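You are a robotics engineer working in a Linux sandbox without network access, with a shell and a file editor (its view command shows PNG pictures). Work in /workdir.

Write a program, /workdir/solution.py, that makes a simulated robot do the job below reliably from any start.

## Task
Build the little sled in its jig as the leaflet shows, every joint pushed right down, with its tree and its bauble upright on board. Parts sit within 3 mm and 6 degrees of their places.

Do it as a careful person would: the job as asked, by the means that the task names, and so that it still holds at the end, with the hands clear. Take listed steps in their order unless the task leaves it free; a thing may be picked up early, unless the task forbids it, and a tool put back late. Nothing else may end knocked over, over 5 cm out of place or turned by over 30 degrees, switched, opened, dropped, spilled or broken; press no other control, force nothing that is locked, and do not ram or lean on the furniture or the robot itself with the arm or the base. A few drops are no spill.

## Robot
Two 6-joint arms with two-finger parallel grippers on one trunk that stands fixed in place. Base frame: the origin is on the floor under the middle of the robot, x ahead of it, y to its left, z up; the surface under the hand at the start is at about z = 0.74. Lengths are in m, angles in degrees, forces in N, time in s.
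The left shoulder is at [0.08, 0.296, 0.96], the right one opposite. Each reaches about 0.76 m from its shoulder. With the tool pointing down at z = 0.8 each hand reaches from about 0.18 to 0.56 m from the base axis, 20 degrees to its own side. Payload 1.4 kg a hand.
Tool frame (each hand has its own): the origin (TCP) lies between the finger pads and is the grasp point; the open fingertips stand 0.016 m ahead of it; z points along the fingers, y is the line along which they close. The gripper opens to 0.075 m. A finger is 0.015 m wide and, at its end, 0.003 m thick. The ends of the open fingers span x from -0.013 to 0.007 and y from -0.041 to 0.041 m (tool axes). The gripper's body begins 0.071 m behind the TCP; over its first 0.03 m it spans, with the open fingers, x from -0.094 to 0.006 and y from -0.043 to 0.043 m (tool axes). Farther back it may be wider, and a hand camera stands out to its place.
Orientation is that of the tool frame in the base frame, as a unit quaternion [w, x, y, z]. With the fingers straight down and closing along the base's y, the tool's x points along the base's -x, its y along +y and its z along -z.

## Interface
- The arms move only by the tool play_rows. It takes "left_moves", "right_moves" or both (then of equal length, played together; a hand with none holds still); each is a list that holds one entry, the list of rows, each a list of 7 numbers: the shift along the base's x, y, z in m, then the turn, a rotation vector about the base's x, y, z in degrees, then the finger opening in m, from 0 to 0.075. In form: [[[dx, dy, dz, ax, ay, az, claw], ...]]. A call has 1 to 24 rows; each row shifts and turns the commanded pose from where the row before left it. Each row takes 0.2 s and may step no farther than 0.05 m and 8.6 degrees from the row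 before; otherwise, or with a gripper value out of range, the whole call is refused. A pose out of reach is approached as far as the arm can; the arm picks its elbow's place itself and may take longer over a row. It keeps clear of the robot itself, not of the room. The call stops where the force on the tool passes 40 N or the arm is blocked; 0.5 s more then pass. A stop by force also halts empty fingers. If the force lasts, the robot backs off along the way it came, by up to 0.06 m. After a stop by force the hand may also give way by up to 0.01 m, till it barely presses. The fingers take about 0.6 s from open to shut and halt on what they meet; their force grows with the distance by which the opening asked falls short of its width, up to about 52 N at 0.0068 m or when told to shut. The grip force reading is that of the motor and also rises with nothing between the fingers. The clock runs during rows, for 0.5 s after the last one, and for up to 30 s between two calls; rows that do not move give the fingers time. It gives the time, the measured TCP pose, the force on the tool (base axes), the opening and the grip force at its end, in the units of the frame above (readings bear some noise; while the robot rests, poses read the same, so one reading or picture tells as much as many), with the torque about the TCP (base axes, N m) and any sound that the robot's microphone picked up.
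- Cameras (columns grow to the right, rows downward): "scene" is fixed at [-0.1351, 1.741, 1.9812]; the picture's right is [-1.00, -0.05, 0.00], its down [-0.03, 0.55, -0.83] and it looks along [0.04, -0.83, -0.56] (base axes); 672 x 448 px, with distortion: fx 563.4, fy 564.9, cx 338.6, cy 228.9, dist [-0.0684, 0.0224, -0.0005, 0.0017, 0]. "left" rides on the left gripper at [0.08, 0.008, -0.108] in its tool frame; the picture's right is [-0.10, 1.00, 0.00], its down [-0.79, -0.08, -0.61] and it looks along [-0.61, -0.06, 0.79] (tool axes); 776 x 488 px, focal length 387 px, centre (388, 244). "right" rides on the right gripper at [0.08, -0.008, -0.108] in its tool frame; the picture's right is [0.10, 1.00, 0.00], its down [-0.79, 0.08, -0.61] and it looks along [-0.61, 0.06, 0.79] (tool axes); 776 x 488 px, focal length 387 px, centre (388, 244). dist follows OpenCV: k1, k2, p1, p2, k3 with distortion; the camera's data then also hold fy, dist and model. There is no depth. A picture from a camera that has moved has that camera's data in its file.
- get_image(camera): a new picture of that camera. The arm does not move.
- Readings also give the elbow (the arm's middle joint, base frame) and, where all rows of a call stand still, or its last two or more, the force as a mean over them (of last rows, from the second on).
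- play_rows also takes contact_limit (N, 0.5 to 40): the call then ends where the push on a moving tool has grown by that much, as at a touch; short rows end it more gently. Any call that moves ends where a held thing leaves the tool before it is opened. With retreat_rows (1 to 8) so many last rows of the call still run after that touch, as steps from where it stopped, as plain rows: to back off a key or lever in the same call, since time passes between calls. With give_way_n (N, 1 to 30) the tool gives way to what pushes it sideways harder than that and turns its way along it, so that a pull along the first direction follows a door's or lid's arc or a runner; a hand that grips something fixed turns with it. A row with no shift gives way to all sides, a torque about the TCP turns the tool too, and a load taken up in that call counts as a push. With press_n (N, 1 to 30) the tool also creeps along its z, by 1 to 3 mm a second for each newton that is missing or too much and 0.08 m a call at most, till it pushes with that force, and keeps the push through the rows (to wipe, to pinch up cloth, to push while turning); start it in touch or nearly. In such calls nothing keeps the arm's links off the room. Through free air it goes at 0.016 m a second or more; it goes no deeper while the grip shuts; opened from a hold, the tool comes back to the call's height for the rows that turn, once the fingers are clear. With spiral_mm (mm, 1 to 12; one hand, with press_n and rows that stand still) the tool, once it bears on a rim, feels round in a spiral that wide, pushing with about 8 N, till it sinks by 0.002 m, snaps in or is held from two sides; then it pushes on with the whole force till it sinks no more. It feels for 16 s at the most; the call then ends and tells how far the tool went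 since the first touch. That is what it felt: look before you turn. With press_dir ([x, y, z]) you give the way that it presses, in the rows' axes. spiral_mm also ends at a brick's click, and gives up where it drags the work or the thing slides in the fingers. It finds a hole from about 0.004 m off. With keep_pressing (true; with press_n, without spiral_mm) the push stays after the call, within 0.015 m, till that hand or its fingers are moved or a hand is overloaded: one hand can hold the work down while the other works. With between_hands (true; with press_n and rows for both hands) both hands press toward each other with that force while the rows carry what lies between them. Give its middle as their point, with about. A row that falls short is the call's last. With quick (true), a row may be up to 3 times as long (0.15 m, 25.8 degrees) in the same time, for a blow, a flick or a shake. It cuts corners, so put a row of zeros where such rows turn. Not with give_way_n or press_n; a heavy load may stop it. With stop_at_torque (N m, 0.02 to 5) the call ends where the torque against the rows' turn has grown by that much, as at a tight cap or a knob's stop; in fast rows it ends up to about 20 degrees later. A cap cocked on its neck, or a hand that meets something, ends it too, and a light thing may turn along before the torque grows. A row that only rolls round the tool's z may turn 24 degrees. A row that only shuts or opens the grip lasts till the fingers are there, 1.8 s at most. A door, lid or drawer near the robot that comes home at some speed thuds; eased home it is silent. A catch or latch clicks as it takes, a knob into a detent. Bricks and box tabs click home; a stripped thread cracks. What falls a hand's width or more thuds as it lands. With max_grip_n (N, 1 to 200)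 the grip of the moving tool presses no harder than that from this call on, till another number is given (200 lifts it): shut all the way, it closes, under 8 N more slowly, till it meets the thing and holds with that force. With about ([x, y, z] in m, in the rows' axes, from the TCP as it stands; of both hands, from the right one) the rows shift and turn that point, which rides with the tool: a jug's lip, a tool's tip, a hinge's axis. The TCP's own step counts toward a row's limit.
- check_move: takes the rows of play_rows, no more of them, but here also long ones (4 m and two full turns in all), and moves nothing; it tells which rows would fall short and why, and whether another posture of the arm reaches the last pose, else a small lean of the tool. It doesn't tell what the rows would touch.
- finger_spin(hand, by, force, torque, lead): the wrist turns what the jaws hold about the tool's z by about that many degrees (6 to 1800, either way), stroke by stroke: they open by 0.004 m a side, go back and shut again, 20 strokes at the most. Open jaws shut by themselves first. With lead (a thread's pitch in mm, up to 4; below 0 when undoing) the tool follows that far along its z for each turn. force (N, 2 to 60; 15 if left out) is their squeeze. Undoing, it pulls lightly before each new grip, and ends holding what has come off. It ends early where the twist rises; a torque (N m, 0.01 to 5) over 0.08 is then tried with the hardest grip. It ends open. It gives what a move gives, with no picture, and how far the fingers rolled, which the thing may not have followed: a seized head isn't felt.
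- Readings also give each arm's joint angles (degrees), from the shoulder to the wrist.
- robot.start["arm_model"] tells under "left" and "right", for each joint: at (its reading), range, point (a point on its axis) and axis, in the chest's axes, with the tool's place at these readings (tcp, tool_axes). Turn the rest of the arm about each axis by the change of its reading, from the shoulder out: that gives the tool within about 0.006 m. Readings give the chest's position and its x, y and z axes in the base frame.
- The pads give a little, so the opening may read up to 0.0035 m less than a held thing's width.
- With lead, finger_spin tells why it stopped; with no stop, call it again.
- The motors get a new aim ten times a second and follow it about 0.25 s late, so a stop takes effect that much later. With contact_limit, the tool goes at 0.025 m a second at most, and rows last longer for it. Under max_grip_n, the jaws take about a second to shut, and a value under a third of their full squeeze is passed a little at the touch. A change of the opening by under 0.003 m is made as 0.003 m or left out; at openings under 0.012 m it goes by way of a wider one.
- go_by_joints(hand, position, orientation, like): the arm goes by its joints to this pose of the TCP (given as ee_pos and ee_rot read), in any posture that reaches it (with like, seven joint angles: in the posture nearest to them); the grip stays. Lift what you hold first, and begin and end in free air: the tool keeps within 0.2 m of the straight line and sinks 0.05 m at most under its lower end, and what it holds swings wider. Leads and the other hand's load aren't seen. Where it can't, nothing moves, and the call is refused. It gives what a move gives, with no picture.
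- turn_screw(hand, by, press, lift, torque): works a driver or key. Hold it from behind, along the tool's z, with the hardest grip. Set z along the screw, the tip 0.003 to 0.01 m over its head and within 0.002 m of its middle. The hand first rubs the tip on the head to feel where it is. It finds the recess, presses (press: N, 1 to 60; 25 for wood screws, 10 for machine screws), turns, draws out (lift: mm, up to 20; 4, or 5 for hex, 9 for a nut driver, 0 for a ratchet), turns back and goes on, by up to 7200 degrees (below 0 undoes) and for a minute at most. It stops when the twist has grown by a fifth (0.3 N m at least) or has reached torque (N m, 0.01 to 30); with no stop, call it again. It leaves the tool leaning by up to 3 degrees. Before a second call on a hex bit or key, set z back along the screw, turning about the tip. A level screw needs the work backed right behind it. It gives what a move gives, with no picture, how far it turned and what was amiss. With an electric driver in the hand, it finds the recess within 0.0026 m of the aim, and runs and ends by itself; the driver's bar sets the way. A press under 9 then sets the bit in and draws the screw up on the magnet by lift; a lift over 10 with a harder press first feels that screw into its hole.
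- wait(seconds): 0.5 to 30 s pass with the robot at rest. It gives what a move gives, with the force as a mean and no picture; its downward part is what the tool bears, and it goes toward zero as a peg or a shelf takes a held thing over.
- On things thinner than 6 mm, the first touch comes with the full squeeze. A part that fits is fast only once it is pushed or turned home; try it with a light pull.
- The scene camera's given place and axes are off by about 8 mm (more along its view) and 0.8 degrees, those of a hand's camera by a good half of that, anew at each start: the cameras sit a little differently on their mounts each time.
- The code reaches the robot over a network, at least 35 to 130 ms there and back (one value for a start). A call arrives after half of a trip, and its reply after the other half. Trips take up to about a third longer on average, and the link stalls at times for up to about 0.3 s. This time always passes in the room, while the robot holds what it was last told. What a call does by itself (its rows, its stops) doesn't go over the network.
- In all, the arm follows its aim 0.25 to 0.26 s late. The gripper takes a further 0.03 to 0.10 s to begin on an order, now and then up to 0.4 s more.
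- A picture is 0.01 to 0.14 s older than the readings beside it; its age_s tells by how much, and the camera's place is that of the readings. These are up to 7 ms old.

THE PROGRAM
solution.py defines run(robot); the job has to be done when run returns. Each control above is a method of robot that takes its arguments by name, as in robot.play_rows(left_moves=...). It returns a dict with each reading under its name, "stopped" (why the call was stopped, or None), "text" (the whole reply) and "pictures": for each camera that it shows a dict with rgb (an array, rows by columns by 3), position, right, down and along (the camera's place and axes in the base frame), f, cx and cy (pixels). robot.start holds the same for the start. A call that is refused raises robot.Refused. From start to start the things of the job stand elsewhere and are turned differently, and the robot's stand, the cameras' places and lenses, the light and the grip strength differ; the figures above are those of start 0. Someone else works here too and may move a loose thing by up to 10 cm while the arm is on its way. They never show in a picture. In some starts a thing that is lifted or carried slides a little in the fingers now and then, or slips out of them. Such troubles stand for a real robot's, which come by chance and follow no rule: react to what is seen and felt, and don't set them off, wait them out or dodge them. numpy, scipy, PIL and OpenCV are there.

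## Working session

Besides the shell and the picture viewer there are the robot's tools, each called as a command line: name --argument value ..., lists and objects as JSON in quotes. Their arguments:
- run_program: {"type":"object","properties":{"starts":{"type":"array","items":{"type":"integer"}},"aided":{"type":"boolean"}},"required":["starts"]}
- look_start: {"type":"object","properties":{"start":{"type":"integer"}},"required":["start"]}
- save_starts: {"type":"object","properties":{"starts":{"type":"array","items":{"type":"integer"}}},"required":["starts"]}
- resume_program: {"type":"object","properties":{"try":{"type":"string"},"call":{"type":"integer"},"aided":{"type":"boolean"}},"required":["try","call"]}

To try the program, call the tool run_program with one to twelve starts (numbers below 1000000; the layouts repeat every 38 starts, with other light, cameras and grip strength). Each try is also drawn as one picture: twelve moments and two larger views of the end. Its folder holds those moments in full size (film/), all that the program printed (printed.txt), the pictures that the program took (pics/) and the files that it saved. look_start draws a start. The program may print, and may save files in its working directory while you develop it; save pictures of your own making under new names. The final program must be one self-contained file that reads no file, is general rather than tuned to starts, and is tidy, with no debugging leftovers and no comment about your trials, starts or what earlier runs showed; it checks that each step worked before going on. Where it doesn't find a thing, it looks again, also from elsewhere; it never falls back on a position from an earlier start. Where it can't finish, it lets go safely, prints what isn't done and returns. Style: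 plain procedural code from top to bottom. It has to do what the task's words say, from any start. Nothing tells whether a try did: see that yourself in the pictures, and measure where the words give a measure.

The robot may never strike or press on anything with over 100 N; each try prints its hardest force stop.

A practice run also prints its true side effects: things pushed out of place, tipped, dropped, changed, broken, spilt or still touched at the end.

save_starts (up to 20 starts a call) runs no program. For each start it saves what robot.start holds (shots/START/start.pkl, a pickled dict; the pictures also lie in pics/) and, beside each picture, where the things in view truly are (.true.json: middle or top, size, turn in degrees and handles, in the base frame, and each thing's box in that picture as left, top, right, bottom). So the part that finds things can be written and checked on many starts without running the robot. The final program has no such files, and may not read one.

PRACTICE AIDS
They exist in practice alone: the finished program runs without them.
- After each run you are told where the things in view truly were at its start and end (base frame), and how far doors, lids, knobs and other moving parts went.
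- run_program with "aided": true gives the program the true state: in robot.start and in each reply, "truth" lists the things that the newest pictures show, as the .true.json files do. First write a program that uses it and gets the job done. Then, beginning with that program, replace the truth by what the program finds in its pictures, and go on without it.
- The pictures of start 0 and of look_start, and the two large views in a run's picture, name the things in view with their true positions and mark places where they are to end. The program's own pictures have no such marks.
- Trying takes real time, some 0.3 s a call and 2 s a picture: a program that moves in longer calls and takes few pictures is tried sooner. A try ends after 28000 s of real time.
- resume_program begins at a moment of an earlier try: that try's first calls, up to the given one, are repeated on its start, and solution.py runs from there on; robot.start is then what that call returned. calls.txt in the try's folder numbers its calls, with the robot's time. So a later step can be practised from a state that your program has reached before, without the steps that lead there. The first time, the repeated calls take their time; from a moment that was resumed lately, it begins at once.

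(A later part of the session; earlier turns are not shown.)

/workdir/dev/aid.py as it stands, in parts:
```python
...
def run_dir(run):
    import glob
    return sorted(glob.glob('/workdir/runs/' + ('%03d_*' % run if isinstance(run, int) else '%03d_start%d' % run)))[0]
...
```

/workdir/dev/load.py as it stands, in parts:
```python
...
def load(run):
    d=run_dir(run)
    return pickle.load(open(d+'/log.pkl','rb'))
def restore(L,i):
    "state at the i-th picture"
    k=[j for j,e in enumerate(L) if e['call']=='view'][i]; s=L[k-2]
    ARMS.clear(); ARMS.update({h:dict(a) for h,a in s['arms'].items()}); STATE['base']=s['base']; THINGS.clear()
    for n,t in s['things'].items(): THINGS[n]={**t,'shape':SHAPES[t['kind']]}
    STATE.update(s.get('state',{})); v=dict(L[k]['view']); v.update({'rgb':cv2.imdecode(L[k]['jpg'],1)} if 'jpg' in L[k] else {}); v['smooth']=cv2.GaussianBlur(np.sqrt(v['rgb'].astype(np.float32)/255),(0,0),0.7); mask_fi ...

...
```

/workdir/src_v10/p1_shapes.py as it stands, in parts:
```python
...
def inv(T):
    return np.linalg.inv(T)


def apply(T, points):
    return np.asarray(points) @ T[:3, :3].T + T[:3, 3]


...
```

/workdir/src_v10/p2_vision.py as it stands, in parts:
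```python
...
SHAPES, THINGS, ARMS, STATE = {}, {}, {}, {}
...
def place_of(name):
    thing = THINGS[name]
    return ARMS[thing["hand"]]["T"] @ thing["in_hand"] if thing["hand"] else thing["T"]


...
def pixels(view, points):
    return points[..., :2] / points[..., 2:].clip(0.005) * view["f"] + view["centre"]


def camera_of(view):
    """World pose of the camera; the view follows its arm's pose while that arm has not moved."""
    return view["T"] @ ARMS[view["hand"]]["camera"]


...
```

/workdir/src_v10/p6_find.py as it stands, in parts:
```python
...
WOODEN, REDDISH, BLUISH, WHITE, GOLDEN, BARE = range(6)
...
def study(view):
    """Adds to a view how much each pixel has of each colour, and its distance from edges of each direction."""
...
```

```bash
cd /workdir && sed -n '318,380p' runs/051_start121/notes.txt | sed 's/^\([0-9]*\) sled .*\(be(.*\)$/\1 sled \2/; s/^\([0-9]*\) true .*\(be(.*\)$/\1 true \2/' | cut -c1-130; cat dev/v.py; cat dev/z.py
```

```text
1018 pick bauble 0.32 [0.8 2.8 0.4 0.0 0.0 0.0] [0.5 -0.4 0.2 -0.1 0.2 -0.0]
1019 width 0.0433 8.3 [2.3 0.3 1.8 0.1 -0.1 -0.1]
1022 travel right no way
1022 TROUBLE no way
1027 held bauble 0.51 [-1.9 -0.0 -0.7 0.0 -26.8 -0.0]
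1032 over bauble 0.37 miss [1.1 -1.0 -2.0 0.2 0.1 0.2]
1034 down [-0.4 0.7 1.6 -0.4 -0.1 -0.3]
1049 guess bauble 1.15
1049 cap [71.6 -204.7 34.6 -79.1 -72.0 -3.2]
1049 bauble plan ('left', True, '9.4', '45') [21.3 7.5 92.4 -34.8 41.4 74.5]
1054 pick bauble 0.71 [-2.2 -1.1 -0.5 -0.0 -0.0 0.0] [-3.3 -3.4 49.2 0.1 -0.1 0.3]
1056 pick bauble 0.73 [-1.8 -1.7 -0.3 -0.0 -0.0 0.0] [-4.3 -3.3 19.5 -0.1 -0.3 0.0]
1061 pick bauble 0.80 [-2.4 -1.2 -0.0 -0.0 -0.0 0.0] [1.4 -0.8 -0.5 0.0 0.2 -0.1]
1065 width 0.0441 8.5 [0.4 0.4 0.7 -0.2 0.1 0.1]
1072 held bauble 0.71 [-0.6 -0.1 -0.7 0.1 -0.2 -0.0]
1077 over bauble 0.62 miss [0.0 -0.2 -0.8 0.1 -0.1 0.2]
1080 down [-0.1 -0.1 3.0 -0.1 -0.3 0.3]
1082    feel [0.0 0.0 1.5] [0.3 -0.5 2.8] [-0.1 -0.3 0.3] [-0.6 0.4 -0.6] [-0.1 0.2 1.1] [-0.0 0.1 0.3] 0.65 
1084    drive [0.0 0.0 0.0] 1 [0.3 -0.3 2.6] [-0.1 -0.3 0.4] [-0.6 0.5 -0.6] [-0.0 0.2 1.1] [0.0 0.1 0.2] 0.64 
1087    drive [0.0 0.1 -2.0] 1 [-0.7 1.9 -2.2] [1.1 -0.2 -0.3] [-0.6 0.5 -0.6] [0.1 0.5 0.9] [-0.0 0.3 0.3] 0.61 
1090    drive [0.2 -0.3 -1.5] 1 [-0.8 0.7 -2.9] [0.5 -0.0 -0.1] [-0.7 0.5 -0.6] [0.1 0.6 1.0] [-0.1 0.4 0.3] 0.61 
1104 sled be(0.6 0.1 0.2 -10.7 5.9 -0.0|0.3)
1104 true be(-1.1 -5.2 -0.5|14) te(-1.1 -6.7 1.5|1)
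1104 FAULT [] ['bauble']
1114 guess bauble 1.22
1114 cap [24.9 -2.7 77.8 -4.4 12.6 13.7]
1114 bauble plan ('left', True, '2.4', '45') [16.0 1.4 95.1 -4.4 -24.7 -19.7]
1118 pick bauble 0.70 [-0.1 4.2 0.3 0.0 0.0 0.0] [-0.9 -1.9 47.7 -0.1 -0.2 -0.0]
1122 pick bauble 0.61 [0.9 4.1 0.4 0.0 0.0 0.0] [-1.6 0.3 19.7 0.1 0.3 -0.1]
1125 pick bauble 0.49 [1.8 3.6 0.5 0.0 0.0 0.0] [-1.4 0.9 -0.6 0.0 -0.0 0.1]
1128 width 0.0441 9.2 [0.3 1.1 1.1 0.1 -0.5 -0.1]
1134 held bauble 0.42 [-0.3 0.1 0.8 -0.1 -0.1 0.0]
1139 over bauble 0.40 miss [1.9 -0.8 -0.6 -0.0 -0.4 -0.1]
1144 over bauble 0.37 miss [-0.1 -1.2 0.8 -0.1 0.4 -0.1]
1147 over bauble 0.43 miss [0.0 -1.3 0.4 -0.2 0.3 -0.1]
1151 over bauble 0.37 miss [-0.1 0.1 -1.7 0.1 0.2 -0.0]
1155 down [-0.7 0.8 1.1 -0.2 -0.3 0.2]
1157    feel [0.0 0.0 1.5] [-0.3 0.0 1.6] [-0.3 -0.6 0.0] [0.1 0.0 -0.4] [0.6 0.6 0.9] [0.0 0.6 0.2] 0.42 
1159    drive [0.0 0.0 0.0] 1 [-0.2 0.8 1.6] [-0.3 -0.6 0.2] [0.1 -0.4 -0.2] [0.6 0.6 0.8] [-0.1 0.6 0.2] 0.37 
1162    drive [0.1 -0.2 -2.0] 1 [-3.4 1.7 -3.8] [0.3 0.7 -0.1] [0.1 -0.6 -0.1] [0.3 0.5 0.9] [-0.1 0.6 0.1] 0.31 
1165    drive [0.6 -0.3 -1.5] 1 [0.4 0.4 -3.8] [-0.0 -0.4 -0.1] [0.0 -0.7 -0.1] [0.3 0.6 0.8] [0.4 0.8 -0.0] 0.34 
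1178 sled be(-0.6 0.2 -0.2 -9.8 -10.7 0.0|0.3)
1178 true be(-12.1 -2.0 2.5|5) te(-2.1 -5.7 1.5|1)
1178 FAULT [] ['bauble']
1188 guess bauble 1.23
1188 cap [13.4 -0.3 81.2 -4.5 4.4 13.3]
1188 bauble plan ('left', True, '1.7', '45') [18.2 1.0 91.6 -5.2 -19.5 -29.7]
1192 pick bauble 0.68 [2.5 6.5 0.2 -0.0 -0.0 -0.0] [-5.2 -2.4 38.8 -0.3 0.2 0.1]
1196 pick bauble 0.72 [3.5 6.8 0.3 -0.0 -0.0 -0.0] [-1.9 -1.0 19.3 -0.1 -0.5 -0.3]
1200 pick bauble 0.64 [4.5 6.5 0.4 -0.0 -0.0 -0.0] [-1.5 1.0 -0.1 -0.2 -0.1 0.3]
1204 width 0.0433 8.2 [-1.1 0.4 -2.0 0.1 -0.1 0.3]
1210 held bauble 0.57 [0.1 0.1 -1.3 -0.0 -0.1 -0.0]
1214 over bauble 0.43 miss [-0.8 1.5 -0.6 0.0 -0.1 0.1]
1219 over bauble 0.50 miss [-0.7 -0.3 -1.7 -0.1 -0.1 0.0]
1222 down [-1.1 0.3 2.7 0.1 0.2 0.0]
1224    feel [0.0 0.0 1.5] [-1.5 0.2 2.8] [0.1 0.1 0.0] [0.3 -0.1 -0.6] [0.2 0.2 1.2] [-0.1 0.3 0.4] 0.44 
1226    drive [0.0 0.0 0.0] 1 [-1.7 0.9 3.0] [0.1 0.1 0.3] [0.2 -0.6 -0.3] [0.1 0.1 1.1] [-0.2 0.3 0.4] 0.50 
1229    drive [0.4 -0.2 -2.0] 1 [-2.4 0.7 -2.3] [-0.0 0.2 0.1] [0.1 -0.8 -0.1] [0.0 0.1 1.2] [-0.1 0.3 0.4] 0.42 
1232    drive [0.4 -0.1 -1.5] 1 [-1.7 0.4 -3.2] [-0.1 0.2 0.2] [0.1 -0.9 -0.1] [0.0 0.1 1.2] [-0.1 0.3 0.4] 0.49 
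1245 sled be(-1.0 1.2 0.3 9.8 19.9 0.0|0.3)
1245 true be(0.8 -8.2 -0.5|19) te(-2.1 -5.7 1.5|1)
1245 FAULT [] ['bauble']
1247 FIN ['bauble does not sit right'] 3196
"""v.py RUN:START call call ... [-z zoom] : overlays of the pictures taken at these calls (state after the fit)"""
exec(open('/workdir/dev/load.py').read())
run=tuple(map(int,sys.argv[1].split(':'))); L=load(run); ims=[]
idx=[j for j,e in enumerate(L) if e['call']=='view']
for a in sys.argv[2:]:
    n=int(a.rstrip('r')); i=min(range(len(idx)),key=lambda i:abs(L[idx[i]-1]['n']-n))
    v=restore(L,i); im=overlay(v) if not a.endswith('r') else np.ascontiguousarray(np.clip(v['rgb'][::-1,::-1,::-1]*1.25,0,255).astype('u1'))
    im=np.ascontiguousarray(im); cv2.putText(im,'%d %s'%(L[idx[i]-1]['n'],v['hand']),(5,20),0,0.7,(255,0,255),2); ims.append(im)
while len(ims)%2: ims.append(ims[0]*0)
cv2.imwrite('/tmp/v.jpg',np.vstack([np.hstack(ims[i:i+2]) for i in range(0,len(ims),2)]))
"""z.py RUN:START hand a b : readings and command steps"""
import pickle,sys,glob,numpy as np
r,s=map(int,sys.argv[1].split(':')); h=sys.argv[2]; a,b=map(int,sys.argv[3:5])
L=pickle.load(open('/workdir/runs/%03d_start%d/log.pkl'%(r,s),'rb'))
for e in L:
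    if a<=e.get('n',0)<=b and e['call']=='play_rows':
        m=e['kw'].get(h+'_moves'); R=e['r']
        if m: print(e['n'],len(m[0]),(np.sum(m[0],0)[:6]*[1000,1000,1000,1,1,1]).round(1),'->',(np.array(R[h+'_ee_pos'])*1000).round(1),np.delete(R[h+'_joint angles'],2),np.round(R[h+'_contact_force'],1),R[h+'_width'],R['stopped'] or '', 'REACH' if 'out of reach' in R['text'] else '')
```

```bash
cd /workdir && cat src/p2_vision.py; grep -n "def find_cap" -A32 src/p6_find.py
```

```text
# ---------------------------------------------------------------- what the program knows
# THINGS: name -> kind, world pose "T", its uncertainty "sd", and for a held thing "hand" and its
# pose "in_hand". ARMS: hand -> arm model, calibration, last readings and the grip's world pose "T".

SHAPES, THINGS, ARMS, STATE = {}, {}, {}, {}
HANDS = ("left", "right")


def other_than(hand):
    return HANDS[1 - HANDS.index(hand)]


def add_thing(name, kind, T, sd):
    THINGS[name] = {"kind": kind, "shape": SHAPES[kind], "T": T, "sd": sd, "hand": None}


def place_of(name):
    thing = THINGS[name]
    return ARMS[thing["hand"]]["T"] @ thing["in_hand"] if thing["hand"] else thing["T"]


# ---------------------------------------------------------------- the gripper, in its own frame
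# The origin lies between the pads, 16 mm behind the middle of the fingertips; the axes are the tool's.

FINGER_Z = np.array([16, 10.5, 2, -6, -14, -20.6, -27, -37.8, -47, -62])
FINGER_THICKNESS = np.array([2.8, 4.1, 5.55, 6.95, 8.85, 11.65, 14.2, 18.75, 22.85, 26])


def finger_back(z):
    return -5 - (16 - z) * 0.933


def finger_shape(width):
    """The fingers' edges that the hand's own camera sees against the background."""
    rows = []
    for s in (-1, 1):
        y, inward = s * width / MM / 2, np.array([0, -s, 0])
        rows += edge_rows((5, y, 16), (-5, y, 16), inward, UP, RIDGE, BLACK, BLACK, 1)
        rows += edge_rows((-5, y, 16), (finger_back(-4), y, -4), inward, (-0.73, 0, 0.68), RIDGE, BLACK, BLACK, 1)
        outer = np.c_[np.full(8, 5), y + s * FINGER_THICKNESS[:8], FINGER_Z[:8]]
        for a, b in zip(outer, outer[1:]):
            rows += edge_rows(a, b, (1, 0, 0), -inward, RIDGE, BLACK, BLACK, 1)
        rows += edge_rows((5, y, 16), outer[0], (1, 0, 0), UP, RIDGE, BLACK, BLACK, 0.5)
    return make_shape(rows)


def gripper_balls(width):
    """Centres and radii of balls that cover the fingers, the gripper's body and its camera."""
    balls = []
    for z in (14.5, 11, 7, 2, -3, -9, -16, -24, -33, -43, -54):
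        r = np.interp(-z, -FINGER_Z, FINGER_THICKNESS) / 2
        back = finger_back(z) + 0.4 * r - 2
        for x in np.linspace(7 - r, back, int((7 - r - back) / max(r * 1.3, 3.5)) + 2):
            balls += [(x, s * (width / MM / 2 + r), z, r) for s in (-1, 1)]
    reach = max(33, width / MM / 2 + 20)
    balls += [(x, y, z, 12) for x in np.linspace(-84, -4, 6) for y in np.linspace(-reach, reach, 7) for z in (-76, -92)]
    balls += [(-44, 0, z, 36) for z in (-115, -140, -165, -190)]
    balls += [(x, 0, -118, 9) for x in range(0, 80, 12)] + [(86, y, -117, 17) for y in (-16, 0, 16)]
    return np.array(balls) * MM


# ---------------------------------------------------------------- pictures

def pixels(view, points):
    return points[..., :2] / points[..., 2:].clip(0.005) * view["f"] + view["centre"]


def camera_of(view):
    """World pose of the camera; the view follows its arm's pose while that arm has not moved."""
    return view["T"] @ ARMS[view["hand"]]["camera"]


def mask_fingers(view, margin=4):
    to_camera, mask = inv(ARMS[view["hand"]]["camera"]), np.zeros(view["rgb"].shape[:2], np.uint8)
    for s in (-1, 1):
        y = s * view["width"] / MM / 2
        for i in range(len(FINGER_Z) - 1):
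            corners = [(x, y + s * t, FINGER_Z[k]) for k in (i, i + 1)
                       for x, t in ((5, 0), (5, FINGER_THICKNESS[k]), (finger_back(FINGER_Z[k]), min(FINGER_Z[k], 0) / 15))]
            uv = pixels(view, apply(to_camera, np.array(corners) * MM))
            cv2.fillConvexPoly(mask, cv2.convexHull(uv.round().astype(np.int32)), 1)
    base = pixels(view, apply(to_camera, np.array([(5, -70, -52), (5, 70, -52), (5, 70, -90), (5, -70, -90)]) * MM))
    cv2.fillConvexPoly(mask, base.round().astype(np.int32), 1)
    view["free"] = cv2.dilate(mask, np.ones((2 * margin + 1, 2 * margin + 1), np.uint8)) == 0


def make_view(hand, picture):
    arm = ARMS[hand]
    view = {"hand": hand, "rgb": picture["rgb"], "f": picture["f"], "T": arm["T"], "width": arm["width"],
            "centre": np.array([picture["cx"], picture["cy"]]) - 0.5, "joints": arm["joints"],
            "other": ARMS[other_than(hand)]["T"],
            "smooth": cv2.GaussianBlur(np.sqrt(picture["rgb"].astype(np.float32) / 255), (0, 0), 0.7)}
    mask_fingers(view)
    return view


def ball_outline(radius, centre, count=90):
    """The rim of a ball (or of a stack of them) as a camera sees it: points, directions and outward normals."""
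    centre, a = centre[..., None, :], np.linspace(0, 2 * np.pi, count, endpoint=False)[:, None]
    sight, ratio = unit(centre), (radius / norm(centre)[..., None]).clip(0, 0.9)
    u = unit(np.cross(sight, (0, 1, 0)))
    out = np.cos(a) * u + np.sin(a) * np.cross(sight, u)
    return centre - sight * radius * ratio + out * radius * np.sqrt(1 - ratio ** 2), np.cross(sight, out), out


def visible_edges(view, shape, T, blockers=(), masked=True):
    """The edge points in view of a shape at T (camera frame): points, picture normals, brighter side."""
    P, R = apply(T, shape["point"]), T[:3, :3]
    a, b, along = shape["a"] @ R.T, shape["b"] @ R.T, shape["along"] @ R.T
    sees_a, sees_b = (a * P).sum(1) < 0, (b * P).sum(1) < 0
    keep = np.choose(shape["kind"], [sees_a | sees_b, sees_a & sees_b, sees_a ^ sees_b])
    both, tone = sees_a & sees_b, TONE[shape["finish"]]
    rise = np.where(both, tone[:, 1] - tone[:, 0], 0.47 - np.where(sees_a, tone[:, 0], tone[:, 1]))
    toward = np.where(both[:, None], b - a, a + b) * (np.sign(rise) * (abs(rise) > 0.15))[:, None]
    P, along, toward = P[keep], along[keep], toward[keep]
    if "ball" in shape:
        P, along, toward = ball_outline(shape["ball"], T[:3, 3])
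    k = np.flatnonzero(P[:, 2] > 0.03)
    uv, size = pixels(view, P[k]), np.array(view["free"].shape[::-1])
    k = k[((uv > 3) & (uv < size - 4)).all(1)]
    if masked:
        uv = pixels(view, P[k]).round().astype(int)
        k = k[view["free"][uv[:, 1], uv[:, 0]]]
    for other, T_other in [(shape, T), *blockers]:
        k = k[~hidden_by(other, T_other, P[k])] if len(k) else k
    k = k[norm(np.cross(unit(P[k]), along[k])) > 0.25]
    P, uv = P[k], pixels(view, P[k])
    normal = unit(pixels(view, P + along[k] * MM) - uv)[:, ::-1] * (-1, 1)
    return P, normal, np.sign(((pixels(view, P + toward[k] * MM) - uv) * normal).sum(1))


def edge_peaks(view, uv, normal, brighter, reach, keep=5):
    """Offsets (px) and strengths (0 to 1) of the strongest edges along each normal."""
    s, profile = np.arange(-reach - 1, reach + 1.1, 0.5), 0
    for aside in (-1.5, 0, 1.5):
        q = (uv[:, None] + aside * normal[:, None, ::-1] * (1, -1) + s[:, None] * normal[:, None]).astype(np.float32)
        profile = profile + cv2.remap(view["smooth"], q[..., 0], q[..., 1], cv2.INTER_LINEAR,
                                      borderMode=cv2.BORDER_REPLICATE) / 3
    step = profile[:, 2:] - profile[:, :-2]
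    slope = norm(step)
    before, here, after = slope[:, :-2], slope[:, 1:-1], slope[:, 2:]
    strength = ((here >= after) & (here > before)) * np.clip((here - 0.008) / 0.03, 0, 1)
    strength *= np.where(step[:, 1:-1, 0] * brighter[:, None] < 0, 0.15, 1)
    offset = s[2:-2] + 0.25 * ((before - after) / np.minimum(before - 2 * here + after, -1e-9)).clip(-1, 1)
    best = np.argsort(-strength * (1 + here), 1)[:, :keep]
    return np.take_along_axis(offset, best, 1), np.take_along_axis(strength, best, 1)


def pixel_rows(view, P, normal, frame):
    """How far each edge point moves along its normal per twist (m, degrees) of a frame (camera axes)."""
    g = np.c_[normal, -(normal * P[:, :2]).sum(1) / P[:, 2]] * (view["f"] / P[:, 2:])
    return np.c_[g @ frame[:3, :3], np.radians(np.cross(P - frame[:3, 3], g) @ frame[:3, :3])]


def solve_edges(rows, offset, strength, prior, so_far, widths):
    """The twists that draw the edge points onto the peaks: step, inlier weights, information."""
    step = np.zeros(len(prior))
    for width in widths:
        pull = strength * np.exp(-0.5 * ((offset - (rows @ step)[:, None]) / width) ** 2)
        total = pull.sum(1)
        target, weight = (pull * offset).sum(1) / (total + 1e-12), total / (total + 0.15)
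        weighted = rows.T * (weight / (8 * width ** 2))
        information = weighted @ rows
        step = np.linalg.solve(information + prior, weighted @ target - prior @ so_far)
    return step, np.minimum(total * 1.5, 1), information


WIDE = ((26, (12, 10, 8, 8)), (16, (7, 6, 5, 4)), (10, (4, 3, 2.5, 2)), (5, (1.5, 1.2, 1, 1)), (3, (1, 0.8, 0.8)))
NEAR, FINE = WIDE[2:], WIDE[3:]


def fit_camera_mount(hand, views):
    """Places the camera on its gripper from the outline of the fingers."""
    arm, so_far, prior = ARMS[hand], np.zeros(6), np.diag(spread(4, 0.4) ** -2)
    for reach, widths in WIDE[:1] + WIDE:
        rows, peaks, T = [], [], inv(arm["camera"])
        for view in views:
            P, normal, brighter = visible_edges(view, finger_shape(view["width"]), T, masked=False)
            rows.append(-pixel_rows(view, P, normal, np.eye(4)))
            peaks.append(edge_peaks(view, pixels(view, P), normal, brighter, reach))
        step, inlier, _ = solve_edges(np.vstack(rows), *np.concatenate(peaks, 1), prior, so_far, widths)
        arm["camera"], so_far = arm["camera"] @ twist(step), so_far + step
    for view in views:
        mask_fingers(view)
    return inlier.mean()


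def edges_in_sight(view, name, places, grips):
    """The edge points of a thing that neither other things nor the other gripper hide."""
    to_camera, other = inv(camera_of(view)), other_than(view["hand"])
    scene = {n: (THINGS[n]["shape"], to_camera @ T) for n, T in places.items()}
    P, normal, brighter = visible_edges(view, *scene[name], [scene[n] for n in scene if n != name])
    k = ~behind_gripper(other, to_camera @ grips.get(other, view["other"]), P)
    return P[k], normal[k], brighter[k]


def fit(views, names, stages=NEAR):
    """Moves the views and the named things, within their uncertainties, till the edges match the
    pictures. Returns for each thing the share of its edge points that match, and their number."""
    column = [slice(6 * i, 6 * i + 6) for i in range(len(views) + len(names))]
    of_thing, of_hand = dict(zip(names, column[len(views):])), {v["hand"]: c for v, c in zip(views, column)}
    prior = block_diag(*[inv(view["prior"]) for view in views], *[np.diag(THINGS[name]["sd"] ** -2) for name in names])
    so_far, result = np.zeros(len(prior)), {name: (0.0, 0) for name in names}
    for reach, widths in stages:
        rows, peaks, owners = [], [], []
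        grips = {view["hand"]: view["T"] for view in views if view["joints"] is ARMS[view["hand"]]["joints"]}
        places = {name: grips.get(t["hand"], ARMS[t["hand"]]["T"]) @ t["in_hand"] if t["hand"] else t["T"]
                  for name, t in THINGS.items()}
        for (view, of_view), name in product(zip(views, column), names):
            P, normal, brighter = edges_in_sight(view, name, places, grips if view["hand"] in grips else {})
            if len(P) < 5:
                continue
            holder, to_camera, J = THINGS[name]["hand"], inv(camera_of(view)), np.zeros((len(P), len(prior)))
            frame = places[name] @ inv(THINGS[name]["in_hand"]) if holder else pose(places[name][:3, 3])
            J[:, of_thing[name]] = pixel_rows(view, P, normal, to_camera @ frame)
            if holder in of_hand:
                J[:, of_hand[holder]] = J[:, of_thing[name]]
            J[:, of_view] -= pixel_rows(view, P, normal, to_camera @ view["T"])
            rows.append(J)
            peaks.append(edge_peaks(view, pixels(view, P), normal, brighter, reach))
            owners += [name] * len(P)
        if not rows:
            return result
        step, inlier, information = solve_edges(np.vstack(rows), *np.concatenate(peaks, 1), prior, so_far, widths)
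        so_far += step
        for view, of_view in zip(views, column):
            view["T"] = view["T"] @ twist(step[of_view])
        for name in names:
            thing, move = THINGS[name], twist(step[of_thing[name]])
            if thing["hand"]:
                thing["in_hand"] = move @ thing["in_hand"]
            else:
                thing["T"] = pose(thing["T"][:3, 3]) @ move @ pose(R=thing["T"][:3, :3])
    covariance = inv(information + prior)
    for view, of_view in zip(views, column):
        view["covariance"] = covariance[of_view, of_view]
    for name in names:
        mine = inlier[np.array(owners) == name]
        result[name] = (mine.mean() if len(mine) else 0.0, len(mine))
    return result


def behind_gripper(hand, T, points):
    """Which points (camera frame) the gripper at T hides."""
    balls = gripper_balls(ARMS[hand]["width"])
    centres, distance = apply(T, balls[:, :3]), norm(points)[:, None]
    along = np.clip(unit(points) @ centres.T, 0, distance)
    miss = (centres ** 2).sum(1) - 2 * along * (unit(points) @ centres.T) + along ** 2
    return (miss < (balls[:, 3] + 1.2 * MM) ** 2).any(1)

239:def find_cap(views, doubt):
240-    """Turns the bauble so that its cap lies where the views show gold; it may be off by so many degrees."""
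241-    thing, ways = THINGS["bauble"], unit(np.random.default_rng(0).normal(size=(100000, 3)))
242-    (axis, centre), ways = thing["T"][:3, 2:].T, ways[ways[:, 2] > -0.6]
243-    angles, sd, thing["sd"] = np.degrees(np.arccos((ways @ axis).clip(-1, 1))), thing["sd"], FIXED
244-    total = -0.5 * (angles / doubt) ** 2
245-    for view in views:
246-        view = {**study(view), "prior": np.diag(spread(1.5, 0) ** 2)}
247-        fit([view], ["bauble"])
248-        ball, P = (apply(inv(camera_of(view)), points) for points in (centre, centre + ways * 24.5 * MM))
249-        scale = view["f"] * MM / max(ball[2], 0.1)
250-        brush = cv2.getStructuringElement(cv2.MORPH_ELLIPSE, (2 * int(3 * scale) + 1,) * 2)
251-        gold = cv2.morphologyEx(view["colours"][GOLDEN], cv2.MORPH_CLOSE, brush) / np.float32(255)
252-        v, u, seen = sample(view, P)
253-        seen &= (((P - ball) * P).sum(1) < 0) | (norm(np.cross(ball, unit(P))) > BALL * MM)
254-        total += 100 * (cv2.GaussianBlur(gold, (0, 0), 5 * scale)[v, u] - 0.1) * seen
255-    best = total.argmax()
256-    thing.update(T=pose(centre, turn(*unit(np.cross(axis, ways[best])) * angles[best]) @ thing["T"][:3, :3]), sd=sd)
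257-
258-
259-def judge(name, kind, T, views, sd, stages=NEAR):
260-    """Fits one guess and says how good it is, from 0 to 1; the views stay as they were."""
261-    near = [dict(view) for view in best_views(views, apply(T, middle_of(kind)), 4)]
262-    add_thing(name, kind, T, sd)
263-    share, count = fit(near, [name], FINE if kind == "bauble" else stages)[name] if near else (0, 0)
264-    if kind == "bauble":
265-        find_cap(near, 90)
266-    thing = THINGS.pop(name)
267-    bad = overlapping(kind, thing["T"][None], 150, -0.5 * MM)[0]
268-    colour = colour_score(thing["shape"], thing["T"][None], near, 100)[0] if near else 0
269-    return share * count / (count + 10) * ramp(colour, 0.1, 0.45) * (not bad), thing["T"]
270-
271-
```

```bash
cd /workdir && cat > dev/t75.py <<'E'
import pickle,glob,sys,numpy as np
for d in sorted(glob.glob('/workdir/runs/0[45][901]_start*')):
    if not any(d.split('/')[-1].startswith(x) for x in('049','050','051')): continue
    try: L=pickle.load(open(d+'/log.pkl','rb'))
    except Exception as e: continue
    last=None;first=None
    for e in L:
        t=e.get('r',{}).get('truth')
        if not t: continue
        for x in (t['things'] if isinstance(t,dict) else t):
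            if x['name']=='small bauble':
                last=x; first=first or x
            if x['name']=='mini yarn tree': tree=x
    if last: print(d[-12:],first['centre'],first.get('tilt'),'->',last, np.round((np.array(last['centre'])-tree['centre'])*1000,1))
E
python3 dev/t75.py | cut -c1-330
```

```text
/050_start77 [0.587, -0.064, 0.772] 0 -> {'name': 'small bauble', 'centre': [0.587, -0.064, 0.772], 'size': [0.045, 0.045, 0.064], 'yaw': 120.0, 'tilt': 0, 'foot_top_z': [0.74, 0.804]} [111. 200.  22.]
/050_start85 [0.574, -0.261, 0.758] 121 -> {'name': 'small bauble', 'centre': [0.574, -0.261, 0.758], 'size': [0.045, 0.045, 0.064], 'yaw': -132.0, 'tilt': 121, 'foot_top_z': [0.714, 0.801]} [141.  11. -19.]
/050_start88 [0.648, -0.066, 0.772] 0 -> {'name': 'small bauble', 'centre': [0.648, -0.066, 0.772], 'size': [0.045, 0.045, 0.064], 'yaw': -44.0, 'tilt': 0, 'foot_top_z': [0.74, 0.804]} [ -8. 146.  -5.]
/050_start89 [0.602, -0.009, 0.758] 121 -> {'name': 'small bauble', 'centre': [0.602, -0.009, 0.758], 'size': [0.045, 0.045, 0.064], 'yaw': -1.0, 'tilt': 121, 'foot_top_z': [0.715, 0.801]} [110. 176. -19.]
/050_start91 [0.612, -0.097, 0.772] 0 -> {'name': 'small bauble', 'centre': [0.612, -0.097, 0.772], 'size': [0.045, 0.045, 0.064], 'yaw': -132.0, 'tilt': 0, 'foot_top_z': [0.74, 0.804]} [201. 176.  -5.]
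/050_start93 [0.588, -0.091, 0.772] 0 -> {'name': 'small bauble', 'centre': [0.588, -0.091, 0.772], 'size': [0.045, 0.045, 0.064], 'yaw': 126.0, 'tilt': 0, 'foot_top_z': [0.74, 0.804]} [101. 183.  -5.]
051_start114 [0.634, -0.077, 0.772] 0 -> {'name': 'small bauble', 'centre': [0.634, -0.077, 0.772], 'size': [0.045, 0.045, 0.064], 'yaw': 40.0, 'tilt': 0, 'foot_top_z': [0.74, 0.804]} [ 67. 136.  22.]
051_start121 [0.641, -0.084, 0.772] 0 -> {'name': 'small bauble', 'centre': [0.543, 0.129, 0.835], 'size': [0.045, 0.045, 0.064], 'yaw': -102.0, 'tilt': 19, 'foot_top_z': [0.796, 0.874]} [51. -2.  1.]
051_start123 [0.574, -0.261, 0.758] 121 -> {'name': 'small bauble', 'centre': [0.486, 0.082, 0.835], 'size': [0.045, 0.045, 0.064], 'yaw': -52.0, 'tilt': 31, 'foot_top_z': [0.794, 0.875]} [45.  3.  1.]
051_start124 [0.624, -0.009, 0.772] 0 -> {'name': 'small bauble', 'centre': [0.624, -0.009, 0.772], 'size': [0.045, 0.045, 0.064], 'yaw': 28.0, 'tilt': 0, 'foot_top_z': [0.74, 0.804]} [10. 93. -5.]
051_start126 [0.648, -0.066, 0.772] 0 -> {'name': 'small bauble', 'centre': [0.458, 0.04, 0.773], 'size': [0.045, 0.045, 0.064], 'yaw': -94.0, 'tilt': 125, 'foot_top_z': [0.734, 0.812]} [-50. -61.   2.]
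051_start128 [0.623, 0.002, 0.786] 7 -> {'name': 'small bauble', 'centre': [0.64, 0.0, 0.784], 'size': [0.045, 0.045, 0.064], 'yaw': 11.0, 'tilt': 34, 'foot_top_z': [0.741, 0.827]} [123. 267.   7.]
051_start150 [0.479, 0.012, 0.772] 0 -> {'name': 'small bauble', 'centre': [0.542, 0.129, 0.836], 'size': [0.045, 0.045, 0.064], 'yaw': 32.0, 'tilt': 9, 'foot_top_z': [0.799, 0.872]} [50.  0.  2.]
```

```bash
cd /workdir && python3 dev/v.py 51:121 1076 1077 1089 1090 1103 1104; python3 dev/z.py 51:121 left 1072 1104
```

```text
1073 3 [ -0.5  -0.7 -23.5  -0.5   0.5   0.1] -> [546.2 143.9 846.4] [-0.2 73.6 41.7 76.  38.  80.5] [0.5 1.1 0.5] 0.0441  
1074 2 [ 0.7  0.8  0.9 -0.1 -0.3 -0. ] -> [547.2 144.3 849.3] [-0.3 73.7 40.8 76.6 37.9 80.3] [-1.7 -1.1 -0.3] 0.0441  
1075 2 [-0.2  0.5 -1.7  0.  -0.1  0. ] -> [546.8 144.7 847.2] [-0.3 73.8 41.1 76.4 37.9 80.2] [1.2 0.3 0.7] 0.0441  
1078 2 [ 0.   0.2 -2.5 -0.  -0.1  0.1] -> [547.3 144.9 845.2] [-0.4 74.1 41.  76.  37.8 80. ] [-4.2 -0.6  0.9] 0.0441  
1079 2 [-0.4 -0.  -2.5  0.1  0.2  0.1] -> [544.9 144.8 839.2] [-0.3 73.8 43.  74.7 37.8 80.6] [ 0.8 -0.1  0.1] 0.0441  
1080 2 [ 1.8 -0.   2.8  0.  -0.6 -0.1] -> [546.9 144.7 842.2] [-0.3 73.8 42.5 74.6 37.7 80.4] [-0.5  0.1 -0.4] 0.0441  
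1085 2 [ -3.5   1.9 -14.    1.9   0.9  -0.8] -> [546.  146.6 836.8] [-0.3 74.9 40.7 76.  39.  79.7] [ 0.  -0.5  1.2] 0.0441  
1088 2 [ 0.9 -2.2 -0.8 -0.7 -0.3  0. ] -> [546.  145.2 836.3] [-0.3 75.2 40.6 75.9 38.3 79.7] [-0.2 -0.1  1.3] 0.0441  
1091 4 [ 0.3  0.1  7.5 -0.7 -0.2  0.2] -> [545.2 145.1 837.2] [-0.4 74.9 41.3 75.7 37.8 79.7] [-0.7 -0.2 -1.1] 0.0441  
1092 4 [0. 0. 0. 0. 0. 0.] -> [544.9 145.  835.8] [-0.3 74.5 42.4 74.7 37.7 79.8] [ 1.8 -0.1 -0.3] 0.0562  
1093 2 [-0.1  0.   5.1 -0.1  0.1 -0.2] -> [545.2 145.1 842.3] [-0.3 74.8 40.3 77.  37.8 79.2] [-0.8  0.2  1.1] 0.0562  
1094 4 [-1.2 -0.3 39.3 -0.6 -0.2  0.4] -> [543.6 144.7 876.6] [-0.3 71.  40.1 80.9 37.7 79.9] [-3.2 -0.2 -0.8] 0.0562  
1097 1 [-1.1 -0.3 21.   0.1  0.5  0.1] -> [543.  143.3 898.9] [-0.1 69.8 37.5 84.7 37.7 80. ] [ 3.8  0.5 -2.5] 0.0562  
1098 1 [0. 0. 0. 0. 0. 0.] -> [543.8 144.2 901.6] [-0.3 69.5 37.3 84.9 37.7 80. ] [-0.1  0.2  0. ] 0.0113  
1100 21 [-132.1   57.3   58.4   40.7  -96.5  -84.7] -> [412.4 201.4 960.1] [ 11.1   5.7 104.9  43.   75.2 -17.9] [ 0.8 -0.4  0.2] 0.0113  
```

View /tmp/v.jpg

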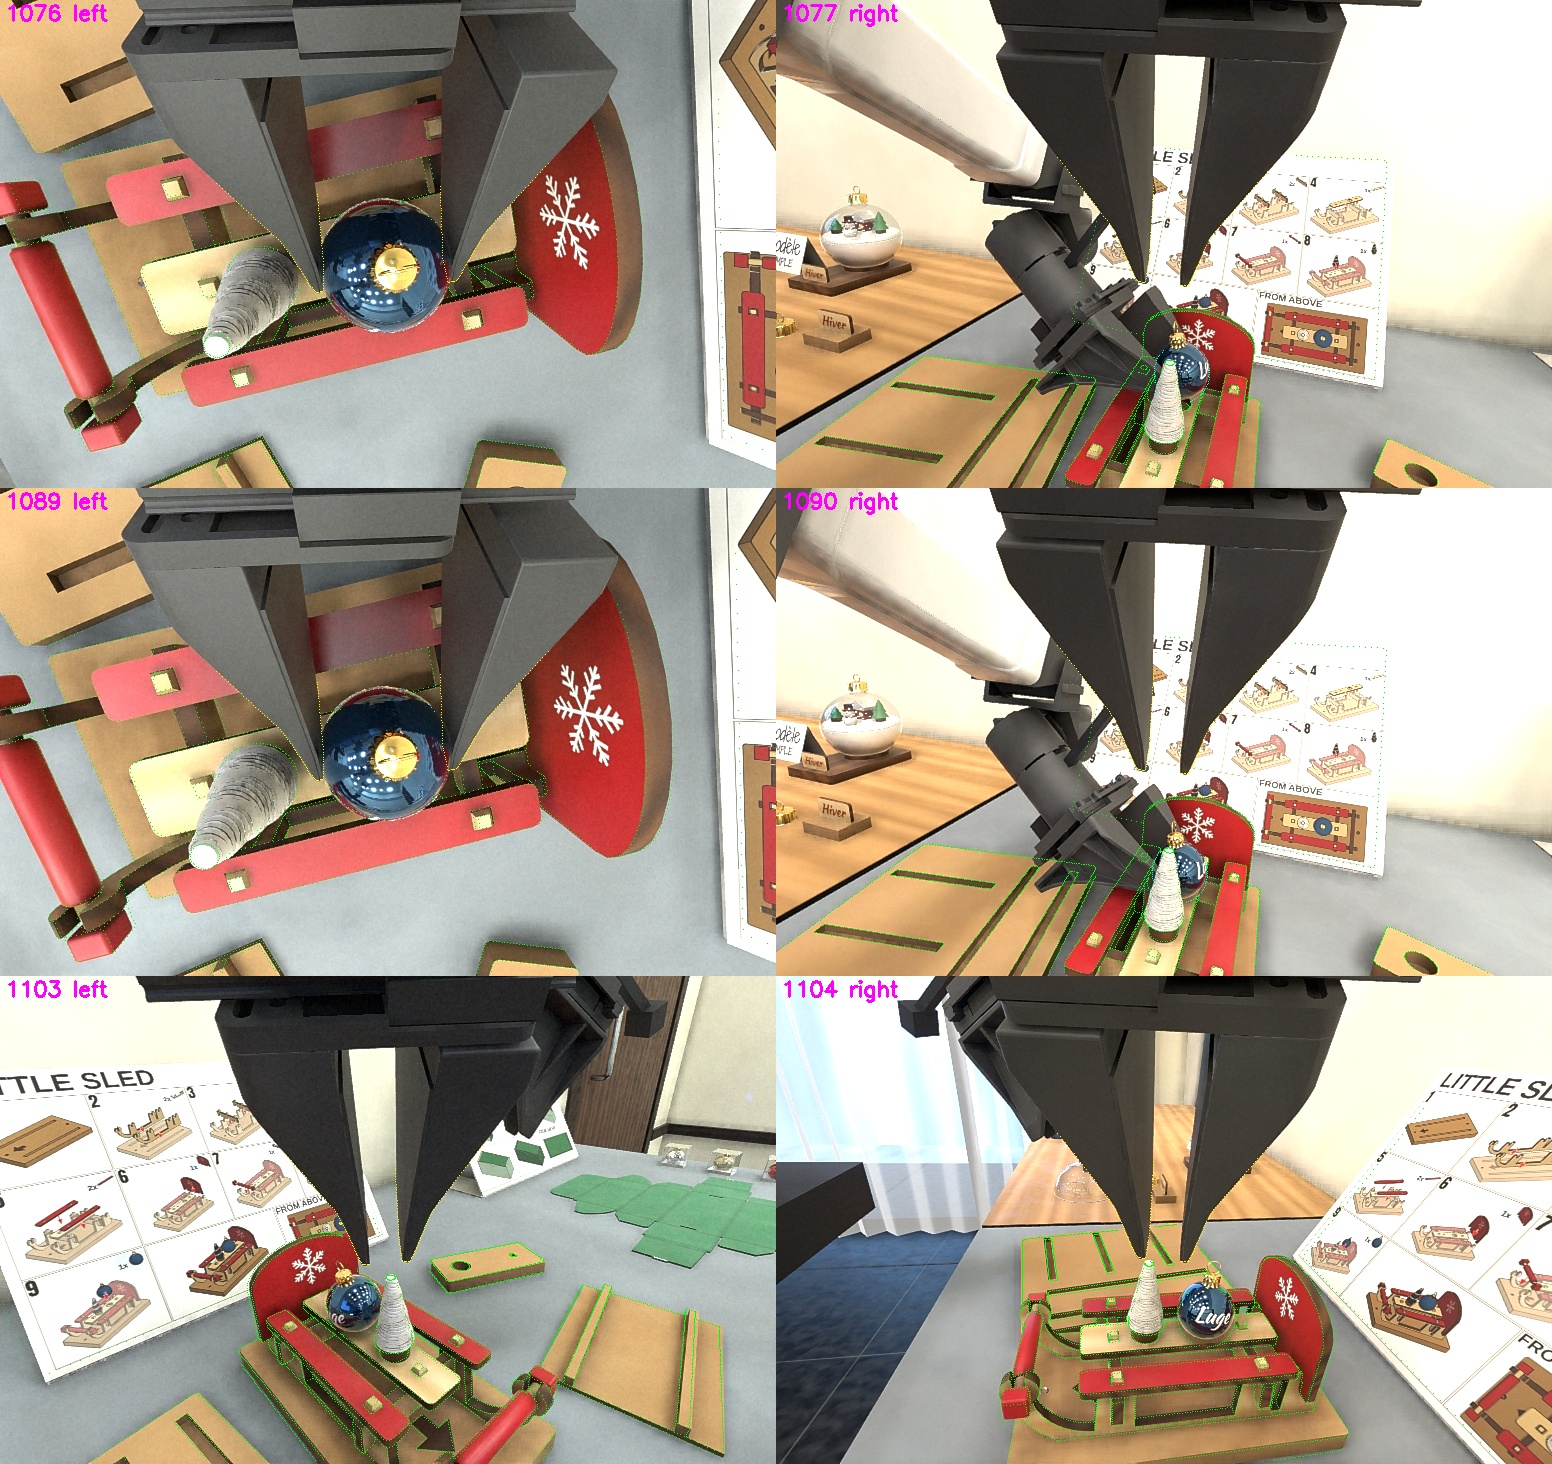

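```bash
cd /workdir && cat dev/load.py; sed -n 1,110p src/p6_find.py
```

```text
import glob,pickle,sys,time
for f in sorted(glob.glob('/workdir/src/p*.py')): exec(compile(open(f).read(),f,'exec'))
exec(compile(open('/workdir/dev/aid.py').read(),'aid','exec'))
SHAPES.update(make_shapes())
def load(run):
    d=run_dir(run)
    return pickle.load(open(d+'/log.pkl','rb'))
def restore(L,i):
    "state at the i-th picture"
    k=[j for j,e in enumerate(L) if e['call']=='view'][i]; s=L[k-2]
    ARMS.clear(); ARMS.update({h:dict(a) for h,a in s['arms'].items()}); STATE['base']=s['base']; THINGS.clear()
    for n,t in s['things'].items(): THINGS[n]={**t,'shape':SHAPES[t['kind']]}
    STATE.update(s.get('state',{})); v=dict(L[k]['view']); v.update({'rgb':cv2.imdecode(L[k]['jpg'],1)} if 'jpg' in L[k] else {}); v['smooth']=cv2.GaussianBlur(np.sqrt(v['rgb'].astype(np.float32)/255),(0,0),0.7); mask_fingers(v); return v

def restore_snap(L,n=None):
    "state at the last snapshot before call n"
    if n: L=L[:[i for i,e in enumerate(L) if e.get('n')==n+1][0]]
    s=[e for e in L if e['call']=='snap'][-1]
    ARMS.clear(); ARMS.update({h:dict(a) for h,a in s['arms'].items()}); STATE['base']=s['base']; THINGS.clear()
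    for k,t in s['things'].items(): THINGS[k]={**t,'shape':SHAPES[t['kind']]}
    STATE.update(s.get('state',{}))

# ---------------------------------------------------------------- finding things
# Many poses of a shape are scored against the colours and the edges of several views at once; the
# best ones are fitted and then judged by how well their edges and colours match.

WOODEN, REDDISH, BLUISH, WHITE, GOLDEN, BARE = range(6)
COLOUR_OF = np.array([WOODEN, WOODEN, WOODEN, WOODEN, REDDISH, BLUISH, WHITE, GOLDEN, BARE, WHITE])
HOLDERS = {"jig": 16, "rack": 11, "slat rest": 13, "ornament rack": 16}
GOOD = {"leaflet": 0.45, "rack": 0.5, "slat rest": 0.45, "bauble": 0.4, "tree": 0.62, "bearer": 0.7, "tow bar": 0.55, "backrest": 0.55}
SEATS = {
    "runner": [("rack", at(2.4, -40, 4)), ("rack", at(2.4, -85, 4))],
    "bearer": [("rack", at(-15, 42, 4)), ("rack", at(-85, 42, 4))],
    "backrest": [("rack", at(65, 42, 4))],
    "slat rest": [("wide slat", at(0, 0, -13))],
    "tree": [("ornament rack", at(0, -40, 5))],
    "bauble": [("ornament rack", at(0, 38, 35)), ("wide slat", at(BAUBLE_HOLE, 0, 26))],
}
FAIR = 0.72


def ramp(x, low, high):
    return np.clip((x - low) / (high - low), 0, 1)


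def sample(view, points):
    """Rows and columns of points (camera frame) in a picture, and which of them are in sight."""
    uv = pixels(view, points).clip(-1, 2000) + 0.5
    rows, columns = view["free"].shape
    v, u = uv[..., 1].astype(int).clip(0, rows - 1), uv[..., 0].astype(int).clip(0, columns - 1)
    return v, u, (points[..., 2] > 0.05) & (uv > 0).all(-1) & (uv < (columns, rows)).all(-1) & view["free"][v, u]


def table_grid(step, low=(0.2, -0.75), high=(0.8, 0.55)):
    """Points of the table's plane, in the world frame."""
    x, y = np.meshgrid(*[np.arange(a, b, step) for a, b in zip(low, high)])
    return apply(STATE["base"], np.c_[x.ravel(), y.ravel(), np.full(x.size, TABLE)]) * (1, 1, 0)


def study(view):
    """Adds to a view how much each pixel has of each colour, and its distance from edges of each direction."""
    if "colours" in view:
        return view
    logs, arm = np.log(cv2.GaussianBlur(view["rgb"], (0, 0), 0.8) + np.float32(8)), ARMS[view["hand"]]
    v, u, seen = sample(view, apply(inv(camera_of(view)), table_grid(0.005, (0.25, -0.4), (0.65, 0.45))))
    grey = logs[v[seen], u[seen]]
    grey = grey[(abs(grey[:, 0] - grey[:, 2] + 0.1) < 0.3) & (abs(grey[:, 0] - grey[:, 1]) < 0.2) & (grey[:, 1] > 4)]
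    if len(grey) > 200 or "grey" not in arm:
        arm["grey"] = np.median(grey, 0) if len(grey) else np.full(3, 4.8)
    r, g, b = np.moveaxis(logs - arm["grey"], -1, 0)
    red, dull = ramp(r - g, 0.55, 0.8), 1 - ramp(np.maximum(abs(r - b), abs(r - g) * 2), 0.12, 0.25)
    weight = (dull * (abs(g) < 0.3)).astype(np.float32)
    light = g - cv2.blur(g.astype(np.float32) * weight, (91, 91)) / (cv2.blur(weight, (91, 91)) + 0.02)
    view["colours"] = (255 * np.array([
        ramp(r - b, 0.15, 0.35) * ramp(g - b, 0.03, 0.15) * (1 - red), red, ramp(b - r, 0.1, 0.35),
        ramp(2 * light + r - g, 0.08, 0.3) * (1 - ramp(abs(r - b), 0.3, 0.45)),
        ramp(2 * g - b - r, 0.14, 0.24) * ramp(g - b, 0.28, 0.4) * ramp(r - g, 0.05, 0.1),
        dull * ramp(light, -0.5, -0.3) * (1 - ramp(light, 0.15, 0.3))])).astype(np.uint8)
    if "leaflet" in THINGS:
        outline = apply(inv(camera_of(view)) @ THINGS["leaflet"]["T"], SHAPES["leaflet"]["point"] * 1.04 - X * 6 * MM)
        outline = pixels(view, outline[outline[:, 2] > 0.03]).astype(np.int32)
        if len(outline) > 2:
            cv2.fillConvexPoly(view["colours"][WHITE], cv2.convexHull(outline), 50)
    dx, dy = (cv2.Sobel(view["smooth"] * 400, cv2.CV_32F, *order) for order in ((1, 0), (0, 1)))
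    channel = np.argmax(dx ** 2 + dy ** 2, -1)[..., None]
    dx, dy = (np.take_along_axis(d, channel, -1)[..., 0] for d in (dx, dy))
    edge = (cv2.Canny(dx.astype(np.int16), dy.astype(np.int16), 25, 55, L2gradient=True) > 0) & view["free"]
    direction = np.arctan2(dx, -dy) / np.pi * 8
    view["edges"] = np.array([cv2.distanceTransform((~(edge & (abs((direction - k + 4) % 8 - 4) < 0.85))).astype(np.uint8),
                                                    cv2.DIST_L2, 3).clip(0, 60) * 4 for k in range(8)], np.uint8)
    return view


def colour_spots(shape, count):
    """Points just inside a shape, with their colours."""
    points, colours = shape["point"] - (shape["a"] + shape["b"]) * 1.8 * MM, COLOUR_OF[shape["finish"][:, 0]]
    if PAPER in shape["finish"]:
        low = shape["point"][:, 2] < 0.04
        outside = (shape["point"] + shape["b"] * 8 * MM)[low] - X * 6 * MM
        points = np.r_[(shape["point"] - shape["b"] * 4 * MM)[low], outside]
        colours = np.repeat([WHITE, BARE], low.sum())
    if "ball" in shape:
        points, colours = unit(np.random.default_rng(0).normal(size=(count, 3))) * shape["ball"] * 0.95, np.full(count, BLUISH)
    k = np.linspace(0, len(points) - 1, count).astype(int)
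    return points[k], colours[k]


def carried(T, vectors, shift=1):
    return vectors.astype(np.float32) @ np.swapaxes(T[:, :3, :3], 1, 2) + T[:, None, :3, 3] * shift


def colour_score(shape, poses, views, count):
    points, colours = colour_spots(shape, count)
    total, seen_total = np.zeros(len(poses)), 0.4 * count
    for view in views:
        v, u, seen = sample(view, carried((inv(camera_of(view)) @ poses).astype(np.float32), points))
        total, seen_total = total + (view["colours"][colours, v, u] * seen).sum(1) / 255, seen_total + seen.sum(1)
    return total / seen_total


def edge_score(shape, poses, views, count, slack):
    k = np.linspace(0, len(shape["point"]) - 1, count).astype(int)
    total, seen_total = np.zeros(len(poses)), 0.25 * count
    for view in views:
        T = (inv(camera_of(view)) @ poses).astype(np.float32)
        if "ball" in shape:
            P, along, _ = ball_outline(shape["ball"], T[:, :3, 3], count)
            v, u, seen = sample(view, P)
        else:
            P, along = carried(T, shape["point"][k]), carried(T, shape["along"][k], 0)
            sees_a, sees_b = ((carried(T, shape[face][k], 0) * P).sum(-1) < 0 for face in "ab")
```

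```bash
cd /workdir && cat > dev/t76.py <<'E'
exec(open('/workdir/dev/load.py').read())
tiles=[]
for key in sys.argv[1:]:
    run=tuple(map(int,key.split(':'))); L=load(run)
    idx=[j for j,e in enumerate(L) if e['call']=='view']
    notes=[l.split() for l in open(run_dir(run)+'/notes.txt') if ' held bauble' in l]
    for w in notes:
        n=int(w[0]); row=[]
        for i in [i for i in range(len(idx)) if n-1<=L[idx[i]-1]['n']<=n]:
            v=restore(L,i)
            if 'bauble' not in THINGS: continue
            study(v); c=pixels(v,apply(inv(camera_of(v)),place_of('bauble')[:3,3])); d=apply(inv(camera_of(v)),place_of('bauble')[:3,3])[2]
            r=int(v['f']*0.045/d); M=np.array([[110/r,0,110-c[0]*110/r],[0,110/r,110-c[1]*110/r]])
            a=cv2.warpAffine(v['rgb'][...,::-1].copy(),M,(220,220),flags=cv2.INTER_CUBIC); g=cv2.warpAffine(v['colours'][GOLDEN],M,(220,220))
            row+= [a[::-1,::-1],cv2.cvtColor(g,cv2.COLOR_GRAY2BGR)[::-1,::-1]]
        while len(row)<4: row.append(np.zeros((220,220,3),'u1'))
        im=np.ascontiguousarray(np.hstack(row[:4])); cv2.putText(im,'%s %d'%(key,n),(3,14),0,0.5,(255,0,255),1); tiles.append(im)
while len(tiles)%2: tiles.append(tiles[0]*0)
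cv2.imwrite('/tmp/v.jpg',np.vstack([np.hstack(tiles[i:i+2]) for i in range(0,min(len(tiles),14),2)]))
E
grep -l "held bauble" runs/04[5-9]*/notes.txt runs/05*/notes.txt; python3 dev/t76.py 51:121 51:123 51:150 $(grep -l "held bauble" runs/049*/notes.txt | sed 's/runs.0\(..\)_start\([0-9]*\).*/\1:\2/')
```

```text
runs/049_start40/notes.txt
runs/049_start41/notes.txt
runs/049_start49/notes.txt
runs/049_start69/notes.txt
runs/051_start121/notes.txt
runs/051_start123/notes.txt
runs/051_start126/notes.txt
runs/051_start150/notes.txt
```

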